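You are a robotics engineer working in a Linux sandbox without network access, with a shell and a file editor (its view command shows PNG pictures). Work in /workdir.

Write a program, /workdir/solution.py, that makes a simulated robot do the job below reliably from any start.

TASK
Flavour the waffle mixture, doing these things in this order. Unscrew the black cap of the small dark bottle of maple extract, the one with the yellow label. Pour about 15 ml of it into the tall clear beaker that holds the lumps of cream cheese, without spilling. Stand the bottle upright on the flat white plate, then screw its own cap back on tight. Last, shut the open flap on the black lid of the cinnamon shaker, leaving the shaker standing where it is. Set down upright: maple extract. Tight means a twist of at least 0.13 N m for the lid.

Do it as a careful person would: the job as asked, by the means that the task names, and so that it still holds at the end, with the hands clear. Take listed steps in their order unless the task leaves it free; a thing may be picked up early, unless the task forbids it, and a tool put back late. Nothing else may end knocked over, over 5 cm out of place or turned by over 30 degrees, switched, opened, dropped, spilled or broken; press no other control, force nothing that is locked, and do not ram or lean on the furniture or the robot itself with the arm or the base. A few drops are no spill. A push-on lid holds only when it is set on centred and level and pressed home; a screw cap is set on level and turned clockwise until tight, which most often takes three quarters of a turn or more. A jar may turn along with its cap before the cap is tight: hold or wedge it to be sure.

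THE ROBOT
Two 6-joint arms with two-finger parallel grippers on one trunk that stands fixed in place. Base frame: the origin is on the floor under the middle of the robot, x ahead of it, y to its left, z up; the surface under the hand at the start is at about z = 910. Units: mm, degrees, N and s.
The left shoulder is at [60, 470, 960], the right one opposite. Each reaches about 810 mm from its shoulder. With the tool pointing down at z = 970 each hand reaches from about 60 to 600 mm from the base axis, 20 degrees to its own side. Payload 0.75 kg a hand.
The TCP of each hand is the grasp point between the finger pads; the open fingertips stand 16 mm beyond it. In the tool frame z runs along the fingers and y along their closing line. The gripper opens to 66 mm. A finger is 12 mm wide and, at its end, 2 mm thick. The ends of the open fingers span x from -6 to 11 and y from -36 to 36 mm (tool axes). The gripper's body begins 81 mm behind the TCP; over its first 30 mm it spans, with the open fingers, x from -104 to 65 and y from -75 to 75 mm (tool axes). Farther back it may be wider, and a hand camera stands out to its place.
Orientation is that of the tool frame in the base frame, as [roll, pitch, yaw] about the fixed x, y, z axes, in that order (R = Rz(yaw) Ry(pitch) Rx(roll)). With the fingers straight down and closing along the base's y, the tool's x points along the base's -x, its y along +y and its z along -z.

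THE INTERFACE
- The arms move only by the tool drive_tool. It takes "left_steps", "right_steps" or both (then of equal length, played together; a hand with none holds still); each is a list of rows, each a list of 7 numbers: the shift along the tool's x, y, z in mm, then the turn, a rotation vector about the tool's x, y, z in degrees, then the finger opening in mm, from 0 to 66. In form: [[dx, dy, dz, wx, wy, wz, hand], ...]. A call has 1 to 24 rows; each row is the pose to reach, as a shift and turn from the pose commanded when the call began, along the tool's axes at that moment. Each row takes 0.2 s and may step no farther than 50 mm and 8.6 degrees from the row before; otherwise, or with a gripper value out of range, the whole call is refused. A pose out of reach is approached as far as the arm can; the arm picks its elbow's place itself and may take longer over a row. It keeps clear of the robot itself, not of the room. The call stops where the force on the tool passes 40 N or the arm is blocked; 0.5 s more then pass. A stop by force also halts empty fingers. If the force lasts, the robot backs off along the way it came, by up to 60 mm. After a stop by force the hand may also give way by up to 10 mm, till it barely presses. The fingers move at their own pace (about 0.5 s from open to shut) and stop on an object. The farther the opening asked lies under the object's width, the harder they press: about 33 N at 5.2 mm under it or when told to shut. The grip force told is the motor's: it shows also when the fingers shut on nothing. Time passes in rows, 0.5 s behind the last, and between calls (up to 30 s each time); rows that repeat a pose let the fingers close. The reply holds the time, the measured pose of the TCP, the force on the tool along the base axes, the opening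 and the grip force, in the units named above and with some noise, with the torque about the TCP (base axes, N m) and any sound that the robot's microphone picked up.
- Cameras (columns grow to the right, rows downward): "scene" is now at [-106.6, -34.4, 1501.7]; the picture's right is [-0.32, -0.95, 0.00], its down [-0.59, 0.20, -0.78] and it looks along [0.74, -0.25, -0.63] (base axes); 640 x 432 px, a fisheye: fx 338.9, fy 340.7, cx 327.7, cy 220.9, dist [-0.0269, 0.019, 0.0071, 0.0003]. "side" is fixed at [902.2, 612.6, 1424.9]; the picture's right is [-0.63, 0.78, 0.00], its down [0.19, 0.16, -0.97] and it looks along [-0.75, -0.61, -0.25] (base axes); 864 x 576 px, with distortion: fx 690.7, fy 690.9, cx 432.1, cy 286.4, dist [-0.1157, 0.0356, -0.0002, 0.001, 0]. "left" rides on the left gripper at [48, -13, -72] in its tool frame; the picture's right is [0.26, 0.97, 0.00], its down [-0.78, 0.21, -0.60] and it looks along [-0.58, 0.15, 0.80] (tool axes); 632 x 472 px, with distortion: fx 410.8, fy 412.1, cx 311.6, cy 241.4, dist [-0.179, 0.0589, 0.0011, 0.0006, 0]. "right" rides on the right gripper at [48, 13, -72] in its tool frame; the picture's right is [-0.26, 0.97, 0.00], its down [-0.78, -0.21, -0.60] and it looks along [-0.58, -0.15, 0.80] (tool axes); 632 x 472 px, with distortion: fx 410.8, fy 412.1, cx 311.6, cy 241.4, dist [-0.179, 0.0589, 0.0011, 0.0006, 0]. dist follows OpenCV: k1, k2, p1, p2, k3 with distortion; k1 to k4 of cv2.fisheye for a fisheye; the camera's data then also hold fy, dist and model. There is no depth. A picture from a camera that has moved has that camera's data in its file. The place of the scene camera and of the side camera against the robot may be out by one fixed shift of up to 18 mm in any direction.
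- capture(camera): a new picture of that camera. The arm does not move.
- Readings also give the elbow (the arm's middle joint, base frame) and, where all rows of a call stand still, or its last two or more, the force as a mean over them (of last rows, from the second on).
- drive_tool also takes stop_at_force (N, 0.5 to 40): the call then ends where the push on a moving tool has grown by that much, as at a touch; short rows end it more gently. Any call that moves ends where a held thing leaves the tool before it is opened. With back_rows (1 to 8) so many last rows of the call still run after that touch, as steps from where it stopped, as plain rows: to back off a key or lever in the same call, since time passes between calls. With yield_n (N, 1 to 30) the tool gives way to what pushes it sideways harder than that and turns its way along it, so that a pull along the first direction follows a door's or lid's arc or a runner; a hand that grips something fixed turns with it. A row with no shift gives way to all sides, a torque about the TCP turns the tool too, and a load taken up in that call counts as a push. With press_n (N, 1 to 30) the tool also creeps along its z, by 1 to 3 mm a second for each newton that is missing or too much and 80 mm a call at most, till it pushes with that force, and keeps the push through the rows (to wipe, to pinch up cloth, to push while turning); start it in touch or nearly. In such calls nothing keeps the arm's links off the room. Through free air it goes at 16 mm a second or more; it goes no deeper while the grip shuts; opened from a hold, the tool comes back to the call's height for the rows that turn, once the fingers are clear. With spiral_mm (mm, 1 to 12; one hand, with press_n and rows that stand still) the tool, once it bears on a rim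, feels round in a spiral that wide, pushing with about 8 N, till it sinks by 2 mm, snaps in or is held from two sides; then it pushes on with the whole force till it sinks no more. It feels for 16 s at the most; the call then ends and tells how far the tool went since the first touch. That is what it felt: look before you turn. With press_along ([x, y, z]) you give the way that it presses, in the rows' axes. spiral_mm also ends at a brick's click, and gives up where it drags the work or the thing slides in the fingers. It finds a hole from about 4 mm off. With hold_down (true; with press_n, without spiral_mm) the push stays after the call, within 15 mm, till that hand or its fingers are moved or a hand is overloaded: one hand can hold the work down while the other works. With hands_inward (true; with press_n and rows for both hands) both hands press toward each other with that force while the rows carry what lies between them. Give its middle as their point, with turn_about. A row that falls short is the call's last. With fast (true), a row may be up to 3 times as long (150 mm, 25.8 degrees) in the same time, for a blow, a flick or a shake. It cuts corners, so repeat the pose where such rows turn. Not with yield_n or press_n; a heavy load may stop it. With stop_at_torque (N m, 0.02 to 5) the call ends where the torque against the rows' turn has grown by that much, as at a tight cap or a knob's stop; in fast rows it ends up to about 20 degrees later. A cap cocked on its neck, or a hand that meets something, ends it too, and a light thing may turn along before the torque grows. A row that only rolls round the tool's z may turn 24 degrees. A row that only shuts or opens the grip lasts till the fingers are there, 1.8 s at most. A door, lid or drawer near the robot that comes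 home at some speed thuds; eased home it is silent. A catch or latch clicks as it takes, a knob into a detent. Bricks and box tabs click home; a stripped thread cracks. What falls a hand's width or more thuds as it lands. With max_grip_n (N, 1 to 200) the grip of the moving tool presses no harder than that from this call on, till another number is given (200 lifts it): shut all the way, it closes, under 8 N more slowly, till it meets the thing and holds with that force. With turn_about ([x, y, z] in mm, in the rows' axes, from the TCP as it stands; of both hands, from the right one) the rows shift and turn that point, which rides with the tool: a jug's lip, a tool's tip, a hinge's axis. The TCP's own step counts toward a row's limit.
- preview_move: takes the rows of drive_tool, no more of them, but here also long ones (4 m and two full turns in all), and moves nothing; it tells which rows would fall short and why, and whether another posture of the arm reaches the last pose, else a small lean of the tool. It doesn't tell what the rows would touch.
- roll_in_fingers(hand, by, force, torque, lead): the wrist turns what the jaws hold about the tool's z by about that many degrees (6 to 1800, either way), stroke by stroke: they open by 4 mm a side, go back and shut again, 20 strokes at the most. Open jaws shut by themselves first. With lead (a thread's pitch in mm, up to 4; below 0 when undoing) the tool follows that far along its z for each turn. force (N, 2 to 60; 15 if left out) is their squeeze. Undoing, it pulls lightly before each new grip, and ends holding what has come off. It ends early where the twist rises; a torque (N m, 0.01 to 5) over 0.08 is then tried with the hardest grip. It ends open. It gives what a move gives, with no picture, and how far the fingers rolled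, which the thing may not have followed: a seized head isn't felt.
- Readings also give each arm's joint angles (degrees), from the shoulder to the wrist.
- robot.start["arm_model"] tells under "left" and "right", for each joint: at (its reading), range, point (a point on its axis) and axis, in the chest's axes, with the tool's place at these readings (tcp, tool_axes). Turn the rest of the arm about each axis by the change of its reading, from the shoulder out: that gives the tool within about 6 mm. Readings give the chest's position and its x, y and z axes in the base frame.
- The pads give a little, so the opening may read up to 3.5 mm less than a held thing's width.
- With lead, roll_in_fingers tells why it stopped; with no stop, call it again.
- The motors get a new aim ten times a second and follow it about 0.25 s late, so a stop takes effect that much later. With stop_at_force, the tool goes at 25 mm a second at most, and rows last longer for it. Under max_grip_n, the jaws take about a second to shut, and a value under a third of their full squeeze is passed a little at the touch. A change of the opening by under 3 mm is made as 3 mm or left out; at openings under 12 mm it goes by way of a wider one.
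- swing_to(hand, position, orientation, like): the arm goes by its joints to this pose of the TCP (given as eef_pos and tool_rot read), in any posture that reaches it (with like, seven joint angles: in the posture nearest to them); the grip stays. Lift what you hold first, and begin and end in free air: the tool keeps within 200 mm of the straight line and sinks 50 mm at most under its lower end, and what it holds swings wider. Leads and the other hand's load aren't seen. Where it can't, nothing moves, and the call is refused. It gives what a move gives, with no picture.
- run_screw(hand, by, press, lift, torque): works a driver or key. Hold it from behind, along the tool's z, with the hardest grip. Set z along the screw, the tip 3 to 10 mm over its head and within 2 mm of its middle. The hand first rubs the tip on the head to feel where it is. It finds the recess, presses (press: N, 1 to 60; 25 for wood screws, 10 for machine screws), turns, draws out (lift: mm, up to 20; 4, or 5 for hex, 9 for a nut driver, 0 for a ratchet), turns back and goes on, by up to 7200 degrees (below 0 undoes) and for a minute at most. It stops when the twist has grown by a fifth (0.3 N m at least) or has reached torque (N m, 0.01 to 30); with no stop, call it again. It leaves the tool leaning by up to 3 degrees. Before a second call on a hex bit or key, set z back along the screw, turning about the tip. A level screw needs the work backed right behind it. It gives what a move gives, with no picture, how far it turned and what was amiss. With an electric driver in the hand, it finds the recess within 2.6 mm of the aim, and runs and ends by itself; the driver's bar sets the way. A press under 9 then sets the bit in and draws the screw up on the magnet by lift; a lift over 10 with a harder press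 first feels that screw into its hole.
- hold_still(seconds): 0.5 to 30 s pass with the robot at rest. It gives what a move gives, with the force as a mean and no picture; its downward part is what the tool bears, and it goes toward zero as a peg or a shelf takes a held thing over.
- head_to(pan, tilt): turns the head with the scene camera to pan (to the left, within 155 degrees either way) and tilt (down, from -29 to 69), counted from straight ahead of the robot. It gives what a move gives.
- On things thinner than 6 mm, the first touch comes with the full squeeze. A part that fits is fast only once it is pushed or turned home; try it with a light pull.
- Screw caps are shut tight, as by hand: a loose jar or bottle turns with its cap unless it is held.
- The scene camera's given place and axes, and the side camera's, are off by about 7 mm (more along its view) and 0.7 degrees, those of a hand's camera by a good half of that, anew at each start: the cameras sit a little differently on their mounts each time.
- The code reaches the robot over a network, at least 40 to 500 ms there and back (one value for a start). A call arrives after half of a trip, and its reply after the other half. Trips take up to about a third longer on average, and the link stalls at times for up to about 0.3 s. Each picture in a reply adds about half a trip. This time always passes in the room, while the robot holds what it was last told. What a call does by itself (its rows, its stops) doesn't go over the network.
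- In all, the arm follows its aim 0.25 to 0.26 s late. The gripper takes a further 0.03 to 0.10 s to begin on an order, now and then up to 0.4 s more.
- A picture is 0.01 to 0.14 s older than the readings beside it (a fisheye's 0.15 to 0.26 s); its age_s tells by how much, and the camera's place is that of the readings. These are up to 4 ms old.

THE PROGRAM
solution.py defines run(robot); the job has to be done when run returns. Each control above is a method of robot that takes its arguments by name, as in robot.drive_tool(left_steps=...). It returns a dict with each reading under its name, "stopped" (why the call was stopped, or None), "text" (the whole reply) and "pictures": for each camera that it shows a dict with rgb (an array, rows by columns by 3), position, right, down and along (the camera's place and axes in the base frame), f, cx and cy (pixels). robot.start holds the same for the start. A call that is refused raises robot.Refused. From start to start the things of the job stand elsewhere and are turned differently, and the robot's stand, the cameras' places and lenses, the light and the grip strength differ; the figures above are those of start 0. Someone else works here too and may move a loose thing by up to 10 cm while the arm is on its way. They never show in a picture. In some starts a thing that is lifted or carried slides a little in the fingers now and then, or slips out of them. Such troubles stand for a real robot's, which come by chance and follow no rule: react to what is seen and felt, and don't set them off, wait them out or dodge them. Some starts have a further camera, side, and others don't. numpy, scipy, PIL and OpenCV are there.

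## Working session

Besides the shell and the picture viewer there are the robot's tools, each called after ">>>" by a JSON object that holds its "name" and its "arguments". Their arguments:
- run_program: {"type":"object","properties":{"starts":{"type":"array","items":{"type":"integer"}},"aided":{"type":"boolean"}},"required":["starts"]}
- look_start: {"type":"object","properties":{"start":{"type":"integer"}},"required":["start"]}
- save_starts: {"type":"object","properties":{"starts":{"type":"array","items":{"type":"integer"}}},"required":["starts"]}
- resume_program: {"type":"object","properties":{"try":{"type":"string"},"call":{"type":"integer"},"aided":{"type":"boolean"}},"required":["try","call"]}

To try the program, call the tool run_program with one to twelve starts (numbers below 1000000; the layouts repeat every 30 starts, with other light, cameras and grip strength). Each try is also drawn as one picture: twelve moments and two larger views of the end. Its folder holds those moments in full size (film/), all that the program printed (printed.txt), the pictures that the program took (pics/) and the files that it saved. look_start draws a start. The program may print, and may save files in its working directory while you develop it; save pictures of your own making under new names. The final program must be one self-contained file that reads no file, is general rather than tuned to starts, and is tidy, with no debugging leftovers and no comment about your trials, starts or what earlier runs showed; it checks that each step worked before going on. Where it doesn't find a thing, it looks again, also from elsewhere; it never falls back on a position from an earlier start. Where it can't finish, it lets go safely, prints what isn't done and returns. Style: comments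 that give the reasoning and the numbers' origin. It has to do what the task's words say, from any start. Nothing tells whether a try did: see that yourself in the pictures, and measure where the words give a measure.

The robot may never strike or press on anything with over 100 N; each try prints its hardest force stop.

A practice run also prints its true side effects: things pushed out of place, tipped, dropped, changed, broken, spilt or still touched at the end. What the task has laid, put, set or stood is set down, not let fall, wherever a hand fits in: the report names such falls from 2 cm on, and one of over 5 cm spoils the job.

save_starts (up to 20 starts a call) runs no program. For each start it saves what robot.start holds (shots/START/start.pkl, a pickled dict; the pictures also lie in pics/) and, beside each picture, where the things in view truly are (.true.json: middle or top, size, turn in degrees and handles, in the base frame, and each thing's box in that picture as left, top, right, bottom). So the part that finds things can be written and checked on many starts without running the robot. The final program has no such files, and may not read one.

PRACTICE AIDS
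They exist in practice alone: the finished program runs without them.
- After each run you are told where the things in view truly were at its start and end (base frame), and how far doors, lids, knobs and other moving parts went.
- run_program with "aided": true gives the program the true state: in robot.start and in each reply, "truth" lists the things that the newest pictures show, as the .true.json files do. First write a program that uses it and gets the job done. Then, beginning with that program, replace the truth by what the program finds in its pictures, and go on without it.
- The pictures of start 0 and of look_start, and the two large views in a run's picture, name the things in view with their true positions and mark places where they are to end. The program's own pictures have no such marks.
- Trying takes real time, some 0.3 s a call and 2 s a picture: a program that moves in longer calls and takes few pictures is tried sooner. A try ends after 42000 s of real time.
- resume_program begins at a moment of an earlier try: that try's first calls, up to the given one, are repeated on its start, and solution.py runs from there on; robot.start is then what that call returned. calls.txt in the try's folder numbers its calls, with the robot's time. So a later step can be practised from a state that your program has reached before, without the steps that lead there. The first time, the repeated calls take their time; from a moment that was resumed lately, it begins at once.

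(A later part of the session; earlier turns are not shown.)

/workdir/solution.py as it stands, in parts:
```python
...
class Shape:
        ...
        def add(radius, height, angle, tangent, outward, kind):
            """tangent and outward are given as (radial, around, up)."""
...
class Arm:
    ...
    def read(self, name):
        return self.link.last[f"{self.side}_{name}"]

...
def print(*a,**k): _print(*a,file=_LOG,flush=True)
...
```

```bash
cd /workdir; sed -n 1,484p src/d_job.py
```

```text
# --------------------------------------------------------------------------------------- job

# Each thing with the least score that it has in the scene camera's pictures.
THINGS = {"bottle": (CAPPED, 0.42), "beaker": (DISTANT_BEAKER, 0.35), "plate": (PLATE, 0.45),
          "shaker": (SHAKER, 0.45)}
MOVED = 130.0  # someone may move a thing by 100 mm; the rest is for the cameras' errors
HEAD = (-8.0, 47.0)  # pan and tilt that take in all that the arms can reach
CAP_WIDTH = 23.0
# The right TCP over the bottle's foot: to hold the cap as deep as the shoulder lets the fingertips
# go, and to carry the bottle by its body, where it can slide by 25 mm and still be held.
TOP_GRIP, CARRY_GRIP = 90.0, 45.0
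# Pressed down and turned, the fingers creep along the cap by 4 mm. From here they don't reach the
# shoulder, where they would turn the bottle itself and a loose cap would feel tight.
SCREW_GRIP = 98.0
BODY_GRIP = 22.0  # the same for the left hand, whose body then stays under the right one's
FALLEN_GRIP = 52.0  # across a bottle that lies on its side; this leaves room for the left fingers
# The bottle's foot where the hands meet: between the shoulders and short of the counter, where
# nothing can be in the way.
STATION = np.array([110.0, -40.0, 995.0])
CARRY = 1000.0  # the height at which its foot clears what lies on the counter
# What lies about on the counter, as one vast cylinder: its side is the nearest that the edge comes.
CLUTTER = (9200.0, 0.0, 9000.0, COUNTER + 55)
WOUND, UNWOUND = 165.0, -165.0  # the right wrist's roll at either end of a stroke
CROSSED = 90.0  # and the roll, either way, at which the hands' fingers pass between each other
WRIST_DOWN, WRIST_UP = np.array([0, 0, 0, 0, 45, 0]), np.array([0, 0, 0, 0, -45, 0])
# The left TCP from the rim's middle while it pours. The mouth, 69 mm from the TCP, is then 15 mm
# short of the middle, as the stream curves onward, and the bottle stays 12 mm over the rim.
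POUR_SIDE, POUR_HEIGHT, HOVER = 84.0, 42.0, 75.0
POOL_CLOSED = 0.7  # the dark share of the beaker's floor; glints on the ripples take up to a fifth
CAP_GRIP = 19.0  # TCP over the counter to pick the cap up, which leaves 3 mm under the fingertips
TIGHT, WRIST_FRICTION = 0.13, 0.05  # N m: the task's twist, and what the wrist reads as it rolls with no load
NIP = 42.0  # the robot's stop at 40 N comes a quarter second late, so for one row the hand can press this hard
FINGERTIP = np.array([1.0, 0.0, 16.0])
CAMERA_UP = -160.0  # the left wrist's roll that puts its camera on top, short of the joint's stop
READY_ROLL = 35.0  # with the hand's pitch a tilt of 45 degrees; a full bottle runs from about 65


def capped_at(foot):
    """The standing bottle as an obstacle."""
    return [(*foot[:2], BOTTLE_RADIUS, foot[2] + CAPPED_HEIGHT)]


class Job:
    def __init__(self, robot):
        self.link = Link(robot)
        self.left, self.right = Arm(self.link, "left"), Arm(self.link, "right")
        self.home = {arm: arm.order for arm in (self.left, self.right)}
        self.seen = {}  # where the scene camera last saw each thing's foot
        self.bias = np.zeros(3)  # from there to where the right hand finds it
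        self.spot = None  # a bare place on the counter
        self.hanging = self.held = None  # the load of the right and of the left hand, in its tool's axes
        self.cap = self.stood = None  # where the cap and the open bottle were set down
        self.cap_error = 0.0  # by how much the camera misjudges the cap's depth in the fingers
        self.station = None  # both arms' joints as the cap came off

    # ---- finding things

    def place(self, name):
        return self.seen[name] + self.bias

    def sight(self, view, name, sure=False, anywhere=False):
        """Note where a thing shows in a scene picture: near its last place, if it has one. Where a
        hand may be hiding it, only a sure sighting counts."""
        shape, least = THINGS[name]

        def allowed(feet):
            """Within the arms' reach; this leaves out the white bowl and the bottles by the wall."""
            by_right_hand = np.linalg.norm((feet - self.right.shoulder)[..., :2], axis=-1) < 640
            ahead = np.linalg.norm(feet[..., :2], axis=-1) < 760
            return (feet[..., 0] > 200) & (by_right_hand | (ahead & (name != "plate")))

        region = (self.seen[name], MOVED) if name in self.seen and not anywhere else ([450, -180, COUNTER], 680)
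        found = view.find(shape, *region, lean=0.5, rise=0, allowed=allowed)
        if name == "bottle" and found.score < least and not sure:  # before something black, only its label shows
            found, least = view.find(LABELLED, *region, lean=0.5, rise=0, allowed=allowed), 0.66
        if in_sight := found.score > (0.6 if sure else least) and allowed(found.foot):
            self.seen[name] = at_height(found.foot, COUNTER)
        return in_sight

    def survey(self, *needed):
        """Look for all things; for those needed, again with the head turned if they don't show."""
        view = self.link.look("scene")
        missing = [name for name in THINGS if not self.sight(view, name, name not in needed) and name in needed]
        for pan, tilt in ((20, 5), (-20, -8), (0, 0)) if missing else ():
            self.turn_head(pan, tilt)
            other = self.link.look("scene")
            missing = [name for name in missing if not self.sight(other, name, anywhere=True)]
        if missing:
            raise Trouble(f"cannot find the {missing[0]}")
        return view

    def turn_head(self, pan, tilt):
        self.link.call("head_to", pan=HEAD[0] + pan, tilt=HEAD[1] + tilt)
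        self.link.call("hold_still", seconds=0.5)  # its pictures are up to 0.26 s old

    def tall_things(self):
        return [(*self.place("beaker")[:2], BEAKER_RADIUS, COUNTER + BEAKER_HEIGHT),
                (*self.place("shaker")[:2], SHAKER_RADIUS, COUNTER + SHAKER_HEIGHT + FLAP_LENGTH)]

    def travel(self, arm, tcp, axes, near=None, also=(), **how):
        arm.travel(arm.needed(tcp, axes, near), [CLUTTER, *self.tall_things(), *also], **how)

    def go_home(self, arm, also=()):
        arm.travel(self.home[arm], [CLUTTER, *self.tall_things(), *also])

    def bare_spot(self, view):
        """The place in easy reach of the right hand with the most plain, pale counter round it.
        The spot chosen before stays while it has room for the open fingers."""
        x, y = np.meshgrid(np.arange(150, 700, 4.0), np.arange(-850, -50, 4.0))
        grid = np.stack([x, y, np.full_like(x, COUNTER)], -1)
        light = np.nan_to_num(view.at(view.light, grid - self.bias))
        plain = (light > 0.5) & (cv2.morphologyEx(light, cv2.MORPH_GRADIENT, np.ones((3, 3))) < 0.07)
        room = 4 * cv2.distanceTransform(np.pad(plain, 1).astype(np.uint8), cv2.DIST_L2, 5)[1:-1, 1:-1]
        # The rolling gripper sweeps 128 mm; it has to miss the beaker and a bottle on the plate.
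        for name, berth in (("plate", 130), ("beaker", 170), ("shaker", 140)):
            room = np.minimum(room, np.linalg.norm(grid - self.place(name), axis=-1) - berth)
        if self.spot is None or room.flat[np.argmin(np.linalg.norm(grid - self.spot, axis=-1))] < 35:
            reach = np.linalg.norm((grid - self.right.shoulder)[..., :2], axis=-1)
            remote = np.abs(reach - 380) + 0.3 * np.linalg.norm(grid - self.place("plate"), axis=-1)
            worth = np.where((reach > 320) & (reach < 485), np.minimum(room, 80) - 0.05 * remote, 0)
            if worth.max() < 20:
                raise Trouble("no bare place on the counter")
            self.spot = grid.reshape(-1, 3)[np.argmax(worth)]
        return self.spot

    # ---- the bottle in the right hand

    def down(self, point, roll=0.0):
        return aim(self.right.azimuth(point), 90, roll)

    def grasp_poses(self, foot, way):
        """For a way (pitch, swerve, roll, grip): the tool's axes, and two places to look from, on
        the camera's side, the grasp, and the lift, which draws in from the end of the reach. The
        middle of the pads, 8 mm beyond the TCP, meets the same height at any pitch."""
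        pitch, swerve, roll, grip = way
        axes, inward = aim(self.right.azimuth(foot) + swerve, pitch, roll), flat(self.right.shoulder - foot)
        grasp = foot + UP * (grip - 8) - 8 * axes[:, 2]
        lifted = grasp + UP * (CARRY - COUNTER) + unit(inward) * np.clip(norm(inward) - 470, 0, 30)
        return axes, [grasp + axes @ [30, 0, -95], grasp + axes @ [10, 0, -45], grasp, lifted]

    def room_for(self, foot, way):
        """The least clearance in the poses of a grasp, if all of them are well within reach."""
        arm = self.right
        axes, places = self.grasp_poses(foot, way)
        postures = [arm.posture(tcp, axes, self.home[arm]) for tcp in places]
        if any(joints is None or joints[2] < 36 or joints[4] < 15 for joints in postures):
            return -math.inf
        return arm.clearance(np.array(postures), self.tall_things()).min()

    def choose_grasp(self, foot, before):
        """Straight down and by the body if it can be; else pitched, turned or by the cap, as little
        as reach and room ask. Each drawback counts as so many mm of room."""
        ways = [(90, 0, roll, grip) for grip in (CARRY_GRIP, TOP_GRIP) for roll in range(-135, 136, 45)]
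        # Set down any flatter than this, the body grip would straighten the wrist.
        ways += [(pitch, swerve, 0, grip) for grip, flattest in ((CARRY_GRIP, 50), (TOP_GRIP, 40))
                 for pitch in (75, 62, flattest) for swerve in range(-60, 61, 15)]
        best = (-math.inf, 0, None)
        for way in ways:
            pitch, swerve, roll, grip = way
            worth = 4 * (way == before) - (90 - pitch) / 5 - abs(swerve) / 15 - abs(roll) / 45 - 15 * (grip == TOP_GRIP)
            if worth + 35 > best[0] and (room := self.room_for(foot, way)) > 5:
                best = max(best, (worth + min(room, 35), room, way))
        if not best[2]:
            raise Trouble("no room or reach to take the bottle")
        return best[2]

    def see_standing(self, foot, reach, rise):
        found = self.right.look().find(CAPPED, foot, reach, rise=rise)
        if found.score < 0.15:
            raise Lost("the bottle is not where it was seen")
        return self.right.plumb(found)

    def close_in(self):
        """Bring the open fingers round the bottle, looking before each step. Gives the bottle and
        the way to take it."""
        arm, foot = self.right, self.place("bottle")
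        way = self.choose_grasp(foot, None)
        for _ in range(5):
            axes, places = self.grasp_poses(foot, way)
            self.travel(arm, places[0], axes, self.home[arm], capped_at(foot))
            before = self.seen["bottle"], foot, way
            in_sight = self.sight(self.link.look("scene"), "bottle")
            if norm(self.seen["bottle"] - before[0]) > 15:
                foot = self.place("bottle")
                way = self.choose_grasp(foot, way)
                continue
            found = self.see_standing(foot, 50, 20)
            foot = at_height(found.foot, COUNTER)
            if not in_sight and norm(foot - before[1]) > 20:  # it may have been moved behind the hand
                self.go_home(arm, capped_at(foot))
                self.survey("bottle")
            self.bias = foot - self.seen["bottle"]  # the cameras' difference holds for all things
            way = self.choose_grasp(foot, way)
            if norm(foot - before[1]) < 15 and way == before[2]:
                break
        else:
            raise Lost("the bottle's place keeps changing")
        for step, within in ((1, 3), (2, 1.5), (2, 1.5)):
            axes, places = self.grasp_poses(found.foot, way)
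            if norm(places[step] - arm.tcp) < 2.5:
                break
            arm.go(places[step], axes, within, speed=80)
            found = self.see_standing(found.foot, 12, 12)
        if norm(flat(found.foot - self.place("bottle"))) < 20:
            self.bias = flat(found.foot - self.seen["bottle"])
        return found, way

    def see_bottle(self, shape, bottle, standing):
        """The bottle between the open right fingers, within 20 mm of where it is thought to be."""
        for _ in range(2):
            found = self.right.look().find(shape, bottle.foot, 20, bottle.axis, lean=5, rise=18)
            if found.score > 0.2:
                return self.right.plumb(found) if standing else found
        raise Trouble("the bottle is not between the right hand's fingers")

    def centre_on(self, shape, bottle, grip, standing=False):
        """Bring the TCP onto the bottle's axis, so far over its foot, and the tool in line with it."""
        arm = self.right
        for moves_left in (3, 2, 1, 0):
            bottle = self.see_bottle(shape, bottle, standing)
            seen = arm.in_hand(bottle)
            miss = seen.point(grip)
            if not moves_left or (norm(miss[:2]) < 1.7 and abs(miss[2]) < 2.5 and norm(seen.axis[:2]) < 0.035):
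                return bottle
            arm.descend(bottle.point(grip), between(arm.axes[:, 2], -bottle.axis) @ arm.axes, within=1.2, speed=40)

    def pick_bottle(self):
        """Gives the way that the bottle was taken."""
        arm = self.right
        self.seen.pop("bottle", None)  # the hand itself may have moved it
        self.survey("bottle")
        found, way = self.close_in()
        axes, (_, _, grasp, lifted) = self.grasp_poses(found.foot, way)
        width = CAP_WIDTH if way[3] == TOP_GRIP else 2 * BOTTLE_RADIUS
        arm.set_fingers(0)
        arm.check_hold(width)
        self.hang(found)
        arm.go(arm.tcp + 20 * UP + 5 * unit(flat(found.foot - self.place("beaker"))), axes, within=10, speed=50)
        arm.go(lifted, axes, within=10, speed=80)
        if arm.holds(width) and self.look_at_load() < 6:
            return way
        if arm.gap > CAP_WIDTH / 2:  # it hangs too low to be carried, so it goes back
            arm.go(grasp + 65 * UP, axes, speed=80)
            arm.lower(80)
        raise Lost("the bottle has slid in the fingers")

    def look_at_load(self):
        """Notes how the bottle hangs in the right hand now, and tells how far it has slid."""
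        believed = self.right.in_room(self.hanging)
        seen = self.right.look().find(LABELLED, believed.point(-10), 10, believed.axis, lean=4, rise=20)
        if seen.score < 0.3:
            return 0.0
        self.hang(seen)
        return (believed.foot - seen.foot) @ believed.axis

    def start_over(self):
        """Open the right hand and take it out of the scene camera's way."""
        arm = self.right
        arm.set_fingers(OPEN)
        floor = STATION[2] if norm(flat(arm.tcp - STATION)) < 60 else COUNTER
        if (low := floor + CAPPED_HEIGHT + 40 - arm.tcp[2]) > 0:
            self.withdraw(np.clip(low, 45, 90))
        self.go_home(arm)

    def hang(self, bottle):
        self.hanging = self.right.in_hand(bottle)
        self.right.load = [(*self.hanging.point(height), 24) for height in (18, 48)]

    def hang_cap(self, below):
        self.hanging, self.right.load = Found(below * UP, -UP, 1.0), [(0, 0, 8, 14)]

    def set_down(self, spot, look_again):
        """Stand what the right hand holds on a spot, which look_again() tells anew from above it."""
        arm = self.right

        def pose(height):
            axes = self.down(spot) @ between(self.hanging.axis, -UP)
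            return spot + UP * height - axes @ self.hanging.foot, axes

        for _ in range(4):
            height = next((h for h in range(90, 40, -10) if arm.reaches(*pose(h))), 40)
            self.travel(arm, *arm.leaning(*pose(height)), speed=120)
            spot, before = look_again(), spot
            if norm(spot - before) < 30:
                break
        else:
            raise Trouble("the place to set down on keeps changing")
        # The hand is truly up to 12 mm lower than it reads, and the load may have slid down.
        arm.go(*pose(28), speed=80)
        if not arm.lower(48):
            raise Trouble("found no ground to set down on")
        stood = arm.in_room(self.hanging).foot
        arm.set_fingers(OPEN)
        return stood

    def set_aside(self):
        return self.set_down(self.spot, lambda: self.bare_spot(self.survey()))

    def withdraw(self, distance):
        arm = self.right
        arm.go(*arm.leaning(arm.tcp - distance * arm.axes[:, 2], arm.axes), within=10, speed=80)

    def see_fallen(self, near):
        """The bottle on its side, or None. From afar a standing one looks half like it."""
        view = self.link.look("scene")
        lying = view.find_lying(CAPPED, at_height(near, COUNTER + BOTTLE_RADIUS), 300)
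        standing = view.find(CAPPED, at_height(lying.foot, COUNTER), 100, lean=0.5, rise=0)
        if lying.score < max(standing.score, THINGS["bottle"][1]):
            return None
        sight = lying.point(CAPPED.middle) - view.eye  # surer than the distance
        middle = view.eye + sight * (COUNTER + BOTTLE_RADIUS - view.eye[2]) / sight[2] + self.bias
        axis = unit(flat(lying.axis))  # its slope is up to 8 degrees off in this picture
        return Found(middle - CAPPED.middle * axis, axis, lying.score)

    def across(self, bottle, pitch, swerve):
        """The place and the way to close the fingers across a lying bottle, with their tips about
        8 mm over the counter. The camera is on the foot's side, or under a pitched hand."""
        under = bottle.point(FALLEN_GRIP if pitch == 90 else 35) - BOTTLE_RADIUS * UP
        roll = bearing(-bottle.axis @ aim(self.right.azimuth(under) + swerve, pitch))
        if pitch == 90:  # square to the bottle, which slopes where one end rests on something
            slope = math.degrees(math.asin(bottle.axis[2]))
            return under, (90 - slope, -np.clip(roll, UNWOUND, WOUND), 0, BOTTLE_RADIUS + 4)
        return under, (pitch, swerve, (roll + 90) % 180 - 90, BOTTLE_RADIUS + 9)

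    def choose_slant(self, bottle):
        """The pitch and swerve to take a lying bottle: from above, or with the fingertips nearly level."""

        def dip(slant):
            """By how many mm one open fingertip is lower than the middle between them."""
            return OPEN / 2 * abs(self.grasp_poses(*self.across(bottle, *slant))[0][2, 1])

        for slant in [(90, 0), *sorted(itertools.product((75, 62, 50), range(-60, 61, 10)), key=dip)]:
            if dip(slant) < 10 and self.room_for(*self.across(bottle, *slant)) > 0:
                return slant
        raise Trouble("no room or reach to take the fallen bottle")

    def see_lying(self, bottle, reach):
        found = self.right.look().find_lying(CAPPED, bottle.point(CAPPED.middle), reach)
        if found.score < 0.3:
            raise Lost("the bottle does not lie where it was seen")
        return found

    def fetch_fallen(self, bottle):
        """Taken from straight above, it is upright in a level hand and goes to the station.
        If it can only be taken aslant, it is laid on the bare spot. Tells which was done."""
        arm = self.right
        for _ in range(2):
            slant = self.choose_slant(bottle)
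            axes, places = self.grasp_poses(*self.across(bottle, *slant))
            self.travel(arm, places[0], axes, self.home[arm])
            bottle = self.see_lying(bottle, 50)
            axes, places = self.grasp_poses(*self.across(bottle, *slant))
            if all(arm.reaches(place, axes) for place in places[1:]):
                break
        arm.descend(places[1], axes, within=2, speed=60)
        under, way = self.across(self.see_lying(bottle, 12), *slant)
        grasp, lifted = self.grasp_poses(under, way)[1][2:]
        arm.descend(grasp, arm.axes, within=2, speed=60)
        arm.set_fingers(0)
        arm.check_hold(2 * BOTTLE_RADIUS)
        if from_above := slant[0] == 90:
            self.hang(arm.in_room(Found(np.array([FALLEN_GRIP, 0, 4]), np.array([-1.0, 0, 0]), 1.0)))
        else:
            self.hang(Found(under, UP, 1.0))
        arm.go(lifted, axes, within=10, speed=80)
        if from_above:
            self.reach_in(arm, STATION + FALLEN_GRIP * UP, aim(arm.azimuth(STATION), 0))
            arm.check_hold(2 * BOTTLE_RADIUS)
        else:
            self.set_aside()
        return from_above

    def fetch_standing(self):
        """The left hand can take a standing bottle only if the right one holds its body from
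        straight above. A bottle that allows no such grip is first moved to the bare spot."""
        for _ in range(3):
            pitch, _, _, grip = self.pick_bottle()
            if pitch == 90 and grip == CARRY_GRIP:
                self.travel(self.right, STATION + CARRY_GRIP * UP, self.down(STATION, CROSSED), speed=120)
                self.look_at_load()
                return True
            self.set_aside()
            self.withdraw(95)
        return False

    def fetch_bottle(self):
        self.turn_head(0, 0)
        self.bare_spot(self.survey(*THINGS))
        fallen = None
        for _ in range(8):
            with contextlib.suppress(Lost):
                if self.fetch_fallen(fallen) if fallen else self.fetch_standing():
                    return
            left_at = self.right.tcp
            self.start_over()
            fallen = self.see_fallen(left_at)
        raise Trouble("cannot get hold of the bottle")

    # ---- two hands at the station

    def reach_in(self, arm, tcp, axes):
        """The wrist bends up for a level hand so near the shoulder. The arm turns first, folded."""
        ready = arm.needed(tcp, axes, WRIST_UP)
        arm.travel(np.r_[ready[0], self.home[arm][1:]], [CLUTTER, *self.tall_things()])
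        arm.swing(ready)

    def release(self, arm):
        """A level hand lets go, and leaves the way it came."""
        arm.set_fingers(OPEN)
        arm.go(arm.tcp - 100 * arm.axes[:, 2], arm.axes, within=10, speed=80)
        arm.swing(np.r_[arm.joints[0], self.home[arm][1:]])
        self.go_home(arm)

    def reach_round(self, bottle, axes):
        """Bring the open left fingers round the bottle, looking before each step. The two arms
        disagree about its place by up to 40 mm sideways, but only by 15 mm along the left one."""
        left = self.left
        for back, reach, rise in ((50, 50, 35), (0, 12, 12), (0, 8, 8)):
            foot = bottle.foot
            bottle = left.look().find(LABELLED_SIDE, foot, reach, bottle.axis, lean=4, rise=rise,
                                      allowed=lambda feet: np.abs((feet - foot) @ axes[:, 2]) < 25)
            if bottle.score < 0.2:
                return False
            level = between(UP, bottle.axis) @ axes
            left.go(bottle.point(BODY_GRIP) - back * level[:, 2], level, within=4 if back else 2, speed=80)
        return True

    def hand_to_left(self):
        left, bottle = self.left, self.right.in_room(self.hanging)
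        axes = aim(left.azimuth(STATION), 0)
        lookout = bottle.point(BODY_GRIP - 12) - 100 * axes[:, 2]  # a little low, as the camera looks upward
        self.reach_in(left, lookout, axes)
        for aside in (20, -20, 0):
            if self.reach_round(bottle, axes):
                break
            left.go(left.tcp + ((lookout - left.tcp) @ axes[:, 2]) * axes[:, 2], left.axes, within=10, speed=80)
            left.go(lookout + aside * axes[:, 1], axes, speed=80)
        else:
            raise Trouble("the left hand cannot see the bottle")
        left.set_fingers(0)
        if not left.holds(2 * BOTTLE_RADIUS):
            raise Trouble("the left hand has missed the bottle")
        self.held = Found(np.array([BODY_GRIP, 0, 0]), np.array([-1.0, 0, 0]), 1.0)
        left.load = [(-height, 0, 0, 22) for height in (-4, 23, 50)]

    def unscrew(self):
        left, right = self.left, self.right
        bottle = right.in_room(self.hanging)
        self.station = {left: left.joints,
                        right: right.needed(bottle.point(TOP_GRIP), self.down(STATION, UNWOUND), WRIST_DOWN)}
        if right.joints[4] < 0:  # it has brought a fallen bottle
            self.release(right)
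            self.travel(right, bottle.point(TOP_GRIP + 65), self.down(STATION, CROSSED), also=capped_at(bottle.foot))
        right.set_fingers(OPEN)
        right.go(bottle.point(TOP_GRIP + 8), right.axes, speed=80)
        right.roll_to(WOUND)
        self.centre_on(CAPPED, bottle, TOP_GRIP)  # a grip off the roll's axis would wrench the bottle
        right.set_fingers(0)
        for _ in range(4):
            right.shift(2 * UP, UNWOUND - right.order[5], turn=50)
            self.station = {arm: arm.joints for arm in (left, right)}
            # A cap that is off lets the hands part; one still on its thread takes the bottle along.
            apart, order = right.tcp[2] - left.tcp[2], right.order
            right.go(right.tcp + 22 * UP, right.axes, within=30, speed=30)
            if right.tcp[2] - left.tcp[2] > apart + 13 and right.holds(CAP_WIDTH):
                self.hang_cap(16)
                return left.check_hold(2 * BOTTLE_RADIUS)
            right.drive(order, speed=30)
            right.set_fingers(CAP_WIDTH + 15)
            right.roll_to(WOUND)
            right.set_fingers(0)
        raise Trouble("the cap does not come off")

    def park_cap(self):
        self.right.go(self.right.tcp + 30 * UP, self.right.axes, within=10)
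        self.cap = at_height(self.set_aside(), COUNTER)
        self.withdraw(90)

    def open_bottle(self):
        self.fetch_bottle()
        self.hand_to_left()
        self.unscrew()
        self.park_cap()
```

```bash
cd /workdir; cat src/e_pour.py src/f_cap.py src/g_flap.py src/h_run.py
```

```text
    # ---- pouring

    def pour_pose(self, rim, height):
        """The left hand beside a rim, where rolling it tips the bottle's mouth over the opening."""
        left = self.left
        azimuth = left.azimuth(rim + POUR_SIDE * heading(left.azimuth(rim) + 90))
        beside = rim + POUR_SIDE * heading(azimuth + 90) - 6 * heading(azimuth)
        for pitch in (30, 25, 20):  # steeper keeps the gripper's body higher; flatter reaches farther
            joints = left.posture(beside + UP * HOVER + 30 * heading(azimuth), aim(azimuth, pitch), WRIST_DOWN)
            if joints is not None and joints[2] > 45:
                break
        return beside + UP * height, aim(azimuth, pitch)

    def line_up(self):
        """Bring the bottle over the rim. Each arm is up to 20 mm wrong about its own place, so the
        right hand's camera measures from bottle to beaker in one picture. Gives that camera's close
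        view of the beaker's floor with the beaker, or None if the beaker is not where it was."""
        left, right = self.left, self.right
        self.survey("beaker")
        left.go(left.tcp + 110 * UP, left.axes, within=10, speed=100)
        foot = self.place("beaker")
        tcp, axes = self.pour_pose(foot + UP * BEAKER_HEIGHT, HOVER)
        self.travel(left, tcp, axes, WRIST_DOWN, speed=120)
        axes = axes @ matrix(UP * READY_ROLL)
        left.go(tcp, axes, within=10)
        self.survey()
        if norm(self.place("beaker") - foot) > 20:
            return None
        azimuth = right.azimuth(foot)
        # The camera sits to one side, so this much aside it has the beaker between the fingers.
        aside = 1.6 * right.eye[1] * heading(azimuth + 90)
        self.travel(right, at_height(foot - 200 * heading(azimuth) + aside, 1075), aim(azimuth, 48), self.home[right])
        for reach in (50, 15, 15, 15, 15, 15, 15):
            view, believed = right.look(), left.in_room(self.held)
            beaker = view.find(BEAKER, foot, reach, lean=2, rise=20)
            bottle = view.find(UNCAPPED, believed.foot, 50, believed.axis, lean=5, rise=35)
            if beaker.score < 0.4 or bottle.score < 0.35:
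                return None
            foot = beaker.foot
            miss = self.pour_pose(beaker.point(BEAKER_HEIGHT), POUR_HEIGHT)[0] - bottle.point(BODY_GRIP)
            if norm(flat(miss)) < 6 and abs(miss[2]) < 4:
                break
            left.go(left.tcp + (flat(miss) if norm(flat(miss)) > 15 else miss), axes, within=2.5, speed=60)
        else:
            return None
        right.go(at_height(foot - 155 * heading(azimuth) + aside, COUNTER + 65), aim(azimuth, 52), within=8)
        self.link.call("hold_still", seconds=1)  # later pictures are compared with this one
        view = right.look()
        beaker = view.find(BEAKER, foot, 15, lean=2, rise=15)
        return (view, beaker) if beaker.score > 0.4 and norm(flat(beaker.foot - foot)) < 12 else None

    def tilt(self):
        return math.degrees(math.acos(self.left.in_room(self.held).axis[2]))

    def tip(self, degrees):
        if not self.left.drive(self.left.order + self.left.rolled(degrees), turn=20, rest=2):
            raise Trouble("the left hand was stopped while it poured")

    def dose(self, view, beaker):
        """Tip the bottle bit by bit while the extract gathers under the cheese. How full the bottle
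        is only decides when it begins to run; from then on a degree of tilt gives 2.1 ml. 15 ml stand
        4 mm deep, too little to read against the cheese; but the pool closes over the floor at 10 ml."""
        wall = np.array([ring(34, height, range(-65, 66)) for height in np.arange(10, 34, 0.25)])
        wall = beaker.foot + wall @ view.frame(beaker.foot, beaker.axis)
        empty = view.at(view.light, wall)
        in_sight = np.isfinite(empty).all(0)
        if in_sight.mean() < 0.5:
            raise Trouble("cannot see the beaker's floor")

        def covered():
            """The share that has turned dark of the 6 mm of floor that show before the cheese."""
            now = self.right.look()
            dark = 0.25 * (now.at(now.light, wall) < 0.55 * empty).sum(0)[in_sight]
            return np.minimum(dark / 6, 1).mean()

        self.tip(20)
        while (pool := covered()) < 0.05:
            if self.tilt() > 110:
                raise Trouble("nothing has reached the beaker")
            self.tip(3)
        utmost = self.tilt() + 7.5  # 16 ml past the first drops are enough, whatever is seen
        while pool < POOL_CLOSED and self.tilt() < utmost - 1:
            self.tip(2 if pool < 0.3 else 1.2)
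            pool = covered()
        self.tip(np.clip(utmost - self.tilt(), 0, 2.5))  # the last 5 ml
        return covered

    def back_to_station(self):
        """There the left hand hides nothing from the scene camera."""
        left = self.left
        self.go_home(self.right)
        tcp, axes = left.forward(self.station[left])[:2]
        if norm(tcp - left.tcp) > 20:
            self.travel(left, tcp + 110 * UP, axes, WRIST_UP, speed=120)
            left.go(tcp, axes, speed=80)
        left.check_hold(2 * BOTTLE_RADIUS)

    def pour(self):
        left = self.left
        for _ in range(4):
            if sight := self.line_up():
                break
            left.go(at_height(left.tcp, COUNTER + BEAKER_HEIGHT + HOVER), left.axes, within=10, speed=60)
            self.back_to_station()
        else:
            raise Trouble("cannot line the bottle up with the beaker")
        ready = left.order
        try:
            covered = self.dose(*sight)
            self.link.call("hold_still", seconds=0.5)
        finally:
            left.drive(ready)
            left.go(left.tcp + UP * (HOVER - POUR_HEIGHT), left.axes @ matrix(UP * -READY_ROLL), within=10, speed=60)
        if covered() < POOL_CLOSED:
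            raise Trouble("too little has reached the beaker")

    # ---- back to the right hand and onto the plate

    def hand_back(self):
        """Both arms return to the postures in which the cap came off, where the right hand has the
        neck between its open fingers and sees what is left to correct."""
        right = self.right
        self.back_to_station()
        neck, down = right.forward(self.station[right])[:2]
        bottle = Found(neck - (TOP_GRIP + 4) * UP, UP, 1.0)  # an unscrewed cap stands 4 mm higher
        self.travel(right, neck + 65 * UP, down, self.station[right], [(*neck[:2], 40, neck[2])])
        right.go(neck + 10 * UP, down, speed=60)
        for _ in range(3):
            bottle = self.centre_on(UNCAPPED, bottle, BOTTLE_HEIGHT + 6)
            right.roll_to(-CROSSED)
            right.go(bottle.point(CARRY_GRIP), right.axes, within=2, speed=50)
            right.set_fingers(0)
            if right.holds(2 * BOTTLE_RADIUS):
                self.hang(bottle)
                self.release(self.left)
                return self.look_at_load()
            right.set_fingers(OPEN)
            self.withdraw(BOTTLE_HEIGHT + 12 - CARRY_GRIP)
            right.roll_to(UNWOUND)
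        raise Trouble("the right hand cannot take the bottle back")

    def plate_spot(self, foot):
        """The plate's middle; if that is at the end of the hand's reach, a nearer part of its floor."""
        inward = flat(self.right.shoulder - foot)
        return at_height(foot + unit(inward) * np.clip(norm(inward) - 490, 0, 25), COUNTER + PLATE_FLOOR)

    def look_at_plate(self):
        self.survey("plate")
        foot = self.place("plate")
        if norm(flat(foot - self.right.tcp)) < 60:
            rim = self.right.look().find(PLATE_RIM, foot, 30, lean=1, rise=10)
            foot = rim.foot if rim.score > 0.35 else foot
        return self.plate_spot(foot)

    def stand_on_plate(self):
        self.hand_back()
        stood = self.set_down(self.plate_spot(self.place("plate")), self.look_at_plate)
        # With empty fingers the whole bottle shows: its height, and by its lean the wrist's own.
        self.right.go(stood + UP * (BOTTLE_HEIGHT + 12), self.right.axes, speed=80)
        self.right.roll_to(UNWOUND)
        self.stood = self.centre_on(UNCAPPED, Found(stood, UP, 1.0), BOTTLE_HEIGHT + 6, standing=True).foot
        self.withdraw(45)

    # ---- the cap goes back on

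    def seek(self, name, shape, near, height, roll, **doubt):
        """Find a thing from above with the right hand's camera, all round if it has been moved."""
        arm = self.right
        for reach, turn in ((25, roll), (130, 0), (130, 120), (130, -120)):
            axes = self.down(near, turn)
            rise = next((h for h in range(60, 0, -10) if reach > 25 and arm.reaches(near + UP * (height + h), axes)), 0)
            self.travel(arm, *arm.leaning(near + UP * (height + rise), axes), also=capped_at(self.stood), speed=120)
            found = arm.look().find(shape, near, reach, **doubt)
            if found.score > 0.2:
                return found
        raise Trouble(f"cannot find the {name} again")

    def cap_depth(self):
        """How far the held cap's rim seems to be beyond the TCP. The line of sight to its top is
        surer than the distance, so it is cut with the tool's axis."""
        arm = self.right
        cap = arm.in_room(self.hanging)
        cap = arm.in_hand(arm.look().find(CAP_TOP, cap.foot - 4 * UP, 3, cap.axis, lean=2, rise=10))
        if cap.score < 0.3:
            return self.hanging.foot[2] + self.cap_error
        sight = cap.point(CAP_HEIGHT) - arm.eye
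        return arm.eye[2] - sight[2] * (arm.eye[:2] @ sight[:2]) / (sight[:2] @ sight[:2]) + CAP_HEIGHT

    def pick_cap(self):
        """Two grips, a quarter turn apart, slide the cap onto the axis that the wrist rolls about."""
        arm = self.right
        for _ in range(4):
            cap = self.seek("cap", CAP, self.cap, 90, 0, lean=2, rise=12)
            self.cap = at_height(cap.foot, self.cap[2])
            if norm(flat(cap.foot - arm.tcp)) > 25:
                continue
            axes = self.down(cap.foot)
            arm.go(cap.foot + 45 * UP, axes, within=2, speed=80)
            cap = arm.look().find(CAP, cap.foot, 10, lean=1, rise=6)
            if cap.score < 0.3:
                continue
            arm.descend(cap.foot + UP * CAP_GRIP, axes, within=1.5, speed=40)
            arm.set_fingers(0)
            if arm.holds(CAP_WIDTH):
                arm.set_fingers(CAP_WIDTH + 10)
                arm.roll_to(arm.order[5] - 90)
                arm.set_fingers(0)
            if arm.holds(CAP_WIDTH):
                self.hang_cap(arm.tcp[2] - cap.foot[2])
                self.cap_error = self.cap_depth() - self.hanging.foot[2]
                arm.go(arm.tcp + 20 * UP, arm.axes, within=10, speed=50)
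                arm.go(arm.tcp + 50 * UP, arm.axes, within=10, speed=80)
                return arm.check_hold(CAP_WIDTH)
            arm.set_fingers(OPEN)
        raise Trouble("cannot pick the cap up")

    def find_mouth(self):
        """With the cap hovering over it, and the wrist rolled as it will be to set the cap on, since
        the hand sags toward its heavy side. The cap hides the neck, so the bottle's height and lean
        are taken as known. Also notes whether the cap has slid in the fingers."""
        arm, height = self.right, BOTTLE_HEIGHT + CAP_HEIGHT + 25
        for _ in range(5):
            bottle = self.seek("bottle", UNCAPPED, self.stood, height, UNWOUND, lean=0.1, rise=0.2)
            self.stood = at_height(bottle.foot, self.stood[2])
            if norm(flat(bottle.foot - arm.tcp)) < 6:
                break
        arm.check_hold(CAP_WIDTH)
        self.hang_cap(max(self.cap_depth() - self.cap_error, self.hanging.foot[2] - 1))  # it only slides out
        return self.stood + BOTTLE_HEIGHT * UP

    def bottle_came_along(self):
        """Whether the bottle hangs from the lifted cap, which then has gone on unnoticed. Seen from
        above, the label's height is good to about 12 mm."""
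        label = self.right.look().find(LABELLED, self.stood + 30 * UP, 6, lean=2, rise=14)
        return label.score > 0.35 and label.foot[2] > self.stood[2] + 20

    def set_cap_on(self):
        """The cap has little over a millimetre of play. Where it lands on the lip, it is lifted and
        tried beside; it is on when it has sunk over the neck, which it does by 11 mm."""
        arm = self.right
        # A honeycomb of places from the middle outward, and farther along the camera's line of sight.
        # The hand drifts outward by 1.2 mm as it comes down.
        nudges = sorted(([1.9 * (i + j / 2), 1.65 * j, 0] for i in range(-3, 4) for j in range(-2, 3)),
                        key=lambda nudge: math.hypot(0.7 * nudge[0], nudge[1])) - np.array([1.2, 0, 0])
        for count in (7, 15, 15, 15):
            mouth = self.find_mouth()
            axes = self.down(mouth, UNWOUND)
            touches = [mouth[2] + self.hanging.foot[2]]  # the TCP's height at the lip: as seen, then as felt
            for nudge in nudges[:count] @ axes.T:
                lip = np.median(touches[-3:])
                landing = arm.needed(at_height(mouth + nudge, lip), axes)
                arm.go(*arm.on_arc(landing, 16), within=3, speed=40)
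                arm.sink_to(lip + 6)
                over = max(arm.tcp[2] - lip, 4)
                arm.trim(*arm.on_arc(landing, over), 0.6)
                arm.lower(over + 16, by_shoulder=True)
                if arm.tcp[2] < lip - 6:
                    return arm.set_fingers(OPEN)
                touches.append(arm.tcp[2])
            arm.go(*arm.on_arc(landing, 25), within=5, speed=40)
            if self.bottle_came_along():
                arm.lower(45, by_shoulder=True)
                return arm.set_fingers(OPEN)
        raise Trouble("the cap does not go onto the neck")

    def screw_stroke(self, force, prove):
        """Turn clockwise while pressing down, then let go. Once the cap is seated the bottle turns
        along, at a twist that grows with the push. To prove it tight, that twist has to be such,
        over 140 degrees, that the harder push of a last quick nip makes more than enough of it."""
        arm = self.right
        resting, twists, tight = arm.order, [], False
        for _ in range(36):
            if arm.order[5] > WOUND - 1:
                break
            if arm.pressing() < 0.8 * force:  # at the outset, and after a stop has taken the push off
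                arm.bear_down(force)
            elif arm.bear_down(force, min(35, WOUND - arm.order[5])):
                twists.append(arm.read("wrist_torque")[2] - WRIST_FRICTION)
                if tight := prove and len(twists) > 3 and np.mean(twists[-4:]) * NIP / force > 1.1 * TIGHT:
                    arm.push(NIP - force, min(24, WOUND + 8 - arm.order[5]), turn=125, fast=True)
                    break
        arm.drive(np.r_[resting[:5], arm.joints[5]], speed=40)
        arm.set_fingers(OPEN)
        return tight

    def screw_tight(self):
        """The left hand seldom reaches the plate, so the bottle is held by pressing it down. A light
        stroke runs the cap down its thread; then it has to prove tight in two fresh grips."""
        arm, proofs = self.right, 0
        for stroke in range(7):
            arm.roll_to(UNWOUND)
            self.stood = self.centre_on(CAPPED, Found(self.stood, UP, 1.0), SCREW_GRIP, standing=True).foot
            arm.set_fingers(0)
            arm.check_hold(CAP_WIDTH)  # the bare neck is 17 mm wide
            # The stop goes by a reading with the friction in it, which grows as the elbow straightens.
            force = np.interp(arm.joints[2], (42, 70), (18, 27)) if stroke else 12
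            proofs += self.screw_stroke(force, prove=stroke > 0)
            if proofs == 2:
                return
        raise Trouble("the cap does not tighten")

    def cap_bottle(self):
        for _ in range(3):
            try:
                self.pick_cap()
                self.set_cap_on()
                self.screw_tight()
                break
            except Lost:  # it will lie under the place where the hand stopped
                self.cap = at_height(self.right.tcp, COUNTER)
                self.right.set_fingers(OPEN)
        else:
            raise Trouble("the cap keeps slipping from the fingers")
        self.withdraw(45)
        self.see_bottle(CAPPED, Found(self.stood, UP, 1.0), standing=True)
        self.go_home(self.right, capped_at(self.stood))

    # ---- the shaker

    def look_at_lid(self):
        """The lid's middle, a vector toward its open half, and the tool's axes. Pitched, and rolled
        to have its camera on top, the hand looks straight down and reaches farthest."""
        arm = self.left
        for _ in range(4):
            self.survey("shaker")
            lid = self.place("shaker") + UP * SHAKER_HEIGHT
            beyond = lid + 90 * UP + 50 * heading(arm.azimuth(lid))
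            pitch = next((p for p in (55, 45) if arm.reaches(beyond, aim(arm.azimuth(lid), p, CAMERA_UP))), 35)
            for height, reach in ((90, 60), (55, 15)):
                axes = aim(arm.azimuth(lid), pitch, CAMERA_UP)
                self.travel(arm, lid + height * UP - axes @ FINGERTIP, axes, self.home[arm])
                view = arm.look()
                found = view.find(LID, lid, reach, lean=2, rise=reach / 3 + 5)
                lid = found.foot
                if found.score < 0.3:
                    break
            else:
                # The open half is a brown sieve; the rest is black.
                angles = np.arange(0, 360, 10)
                top = lid + np.array([ring(radius, -2, angles) for radius in range(10, 25, 2)])
                r, g, _ = view.at(view.rgb, top).T
                return lid, np.nan_to_num(r - g).mean(1) @ [heading(angle) for angle in angles], axes
            self.go_home(arm)
        raise Trouble("the left hand cannot see the shaker")

    def press_home(self):
        """Press harder and harder till it clicks. A catch may take 40 N at the flap's very edge, and
        so 60 N farther in. A steady push ends at the arm's stop, so brief ones are added to it."""
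        arm, heard = self.left, self.link.heard
        heard.clear()
        arm.lower(32)
        for brief in (12, 24, 36):
            for force in (10, 18, 26, 26):
                if "click" not in heard:
                    arm.bear_down(force)
            if "click" not in heard:
                arm.push(brief)
        return "click" in heard

    def shut_flap(self):
        """The flap is hinged across the lid's middle. The shut fingers come down behind it, fold it
        over and press near its edge, which is still over the shaker's foot."""
        arm, open_side = self.left, np.zeros(3)
        for edge in (19, 22, 16):
            lid, brown, axes = self.look_at_lid()
            open_side += brown  # a flap that is nearly down hides the sieve
            forward, tip_on_lid = unit(open_side), lid - axes @ FINGERTIP
            arm.set_fingers(0)
            # The fingers widen by 19 degrees, and their underside has to pass 9 mm over the flap's top.
            behind = FLAP_LENGTH + 9 - 25 * math.tan(math.asin(-axes[2, 2]) - math.radians(19))
            for ahead, height in ((-25, 50), (-25, behind), (edge, 22)):
                arm.go(tip_on_lid + ahead * forward + UP * height, axes, within=2.5, speed=50)
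            shut = self.press_home()
            arm.go(tip_on_lid + edge * forward + UP * 60, axes, within=10, speed=60)
            arm.set_fingers(OPEN)
            if shut:
                return self.go_home(arm)
        raise Trouble("the flap does not click shut")

    # ---- giving up

    def let_go(self):
        """Set down on the bare spot whatever is held, and take both hands clear."""
        left, right = self.left, self.right
        if left.joints[4] < 0 and not left.load:
            self.release(left)
        for last_load in (False, True):
            if right.load and right.gap > CAP_WIDTH / 2:
                self.set_aside()
            self.start_over()
            if last_load or not left.load or left.gap < CAP_WIDTH / 2:
                break
            self.hand_back()
        self.go_home(left)


def run(robot):
    job = Job(robot)
    steps = [("unscrew the cap", job.open_bottle), ("pour 15 ml into the beaker", job.pour),
             ("stand the bottle on the plate", job.stand_on_plate), ("screw the cap on tight", job.cap_bottle),
             ("shut the shaker's flap", job.shut_flap)]
    for number, (name, step) in enumerate(steps):
        try:
            step()
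        except (Trouble, robot.Refused) as trouble:
            print(f"Not done: {name}: {trouble}.")
            if step == job.pour:  # the bottle is best put away and shut all the same
                continue
            for name, _ in steps[number + 1:]:
                print(f"Not done: {name}.")
            try:
                job.let_go()
            except (Trouble, robot.Refused) as trouble:
                print(f"The hands stay as they are, rather than drop anything: {trouble}.")
            return
```

```bash
cd /workdir; cat dev/build.py; python3 dev/build.py; wc -l solution.py; awk 'length>120{print FILENAME": "FNR": "length}' solution.py; python3 -m pyflakes solution.py 2>&1 | head; python3 - <<'E'
import ast,re
s=open('solution.py').read()
t=ast.parse(s)
names=set()
for n in ast.walk(t):
    if isinstance(n,(ast.FunctionDef,ast.ClassDef)): names.add(n.name)
for n in t.body:
    if isinstance(n,ast.Assign):
        for x in ast.walk(n):
            if isinstance(x,ast.Name) and isinstance(x.ctx,ast.Store): names.add(x.id)
for k in sorted(names):
    if len(re.findall(r'\b'+k+r'\b',s))<2: print('unused',k)
print(re.findall(r'.*(?:open\(|truth|pickle|trial|start \d).*',s))
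E
```

```text
# usage: build.py step,step,... [run:step to resume after] [extra.py]
import sys,glob,base64,pickle
src=''.join(open(f).read() for f in sorted(glob.glob('/workdir/src/[a-z]_*.py')))
if len(sys.argv)<2: open('/workdir/solution.py','w').write(src); print('final',src.count('\n')); sys.exit()
state=''; extra=''; verbose=False; watch=False
for a in sys.argv[2:]:
    if a.endswith('.py'): extra+=open(a).read()
    elif a=='-v': verbose=True
    elif a=='-w': watch=True
    else:
        r,s=a.split(':'); f=glob.glob(f'/workdir/runs/{r}*/state_{s}.pkl')[0]; b=open(f,'rb').read(); state=base64.b64encode(b).decode(); print('resume',f.split('/')[3],'call',pickle.loads(b)['n'])
open('/workdir/solution.py','w').write(src+open('/workdir/dev/hooks.py').read()+f'\nVERBOSE={verbose}\nWATCH={watch}\nPLAN={sys.argv[1].split(",")!r}\nSTATE={state!r}\n'+extra)
final 1727
1727 solution.py
python3.13: No module named pyflakes
[]
```

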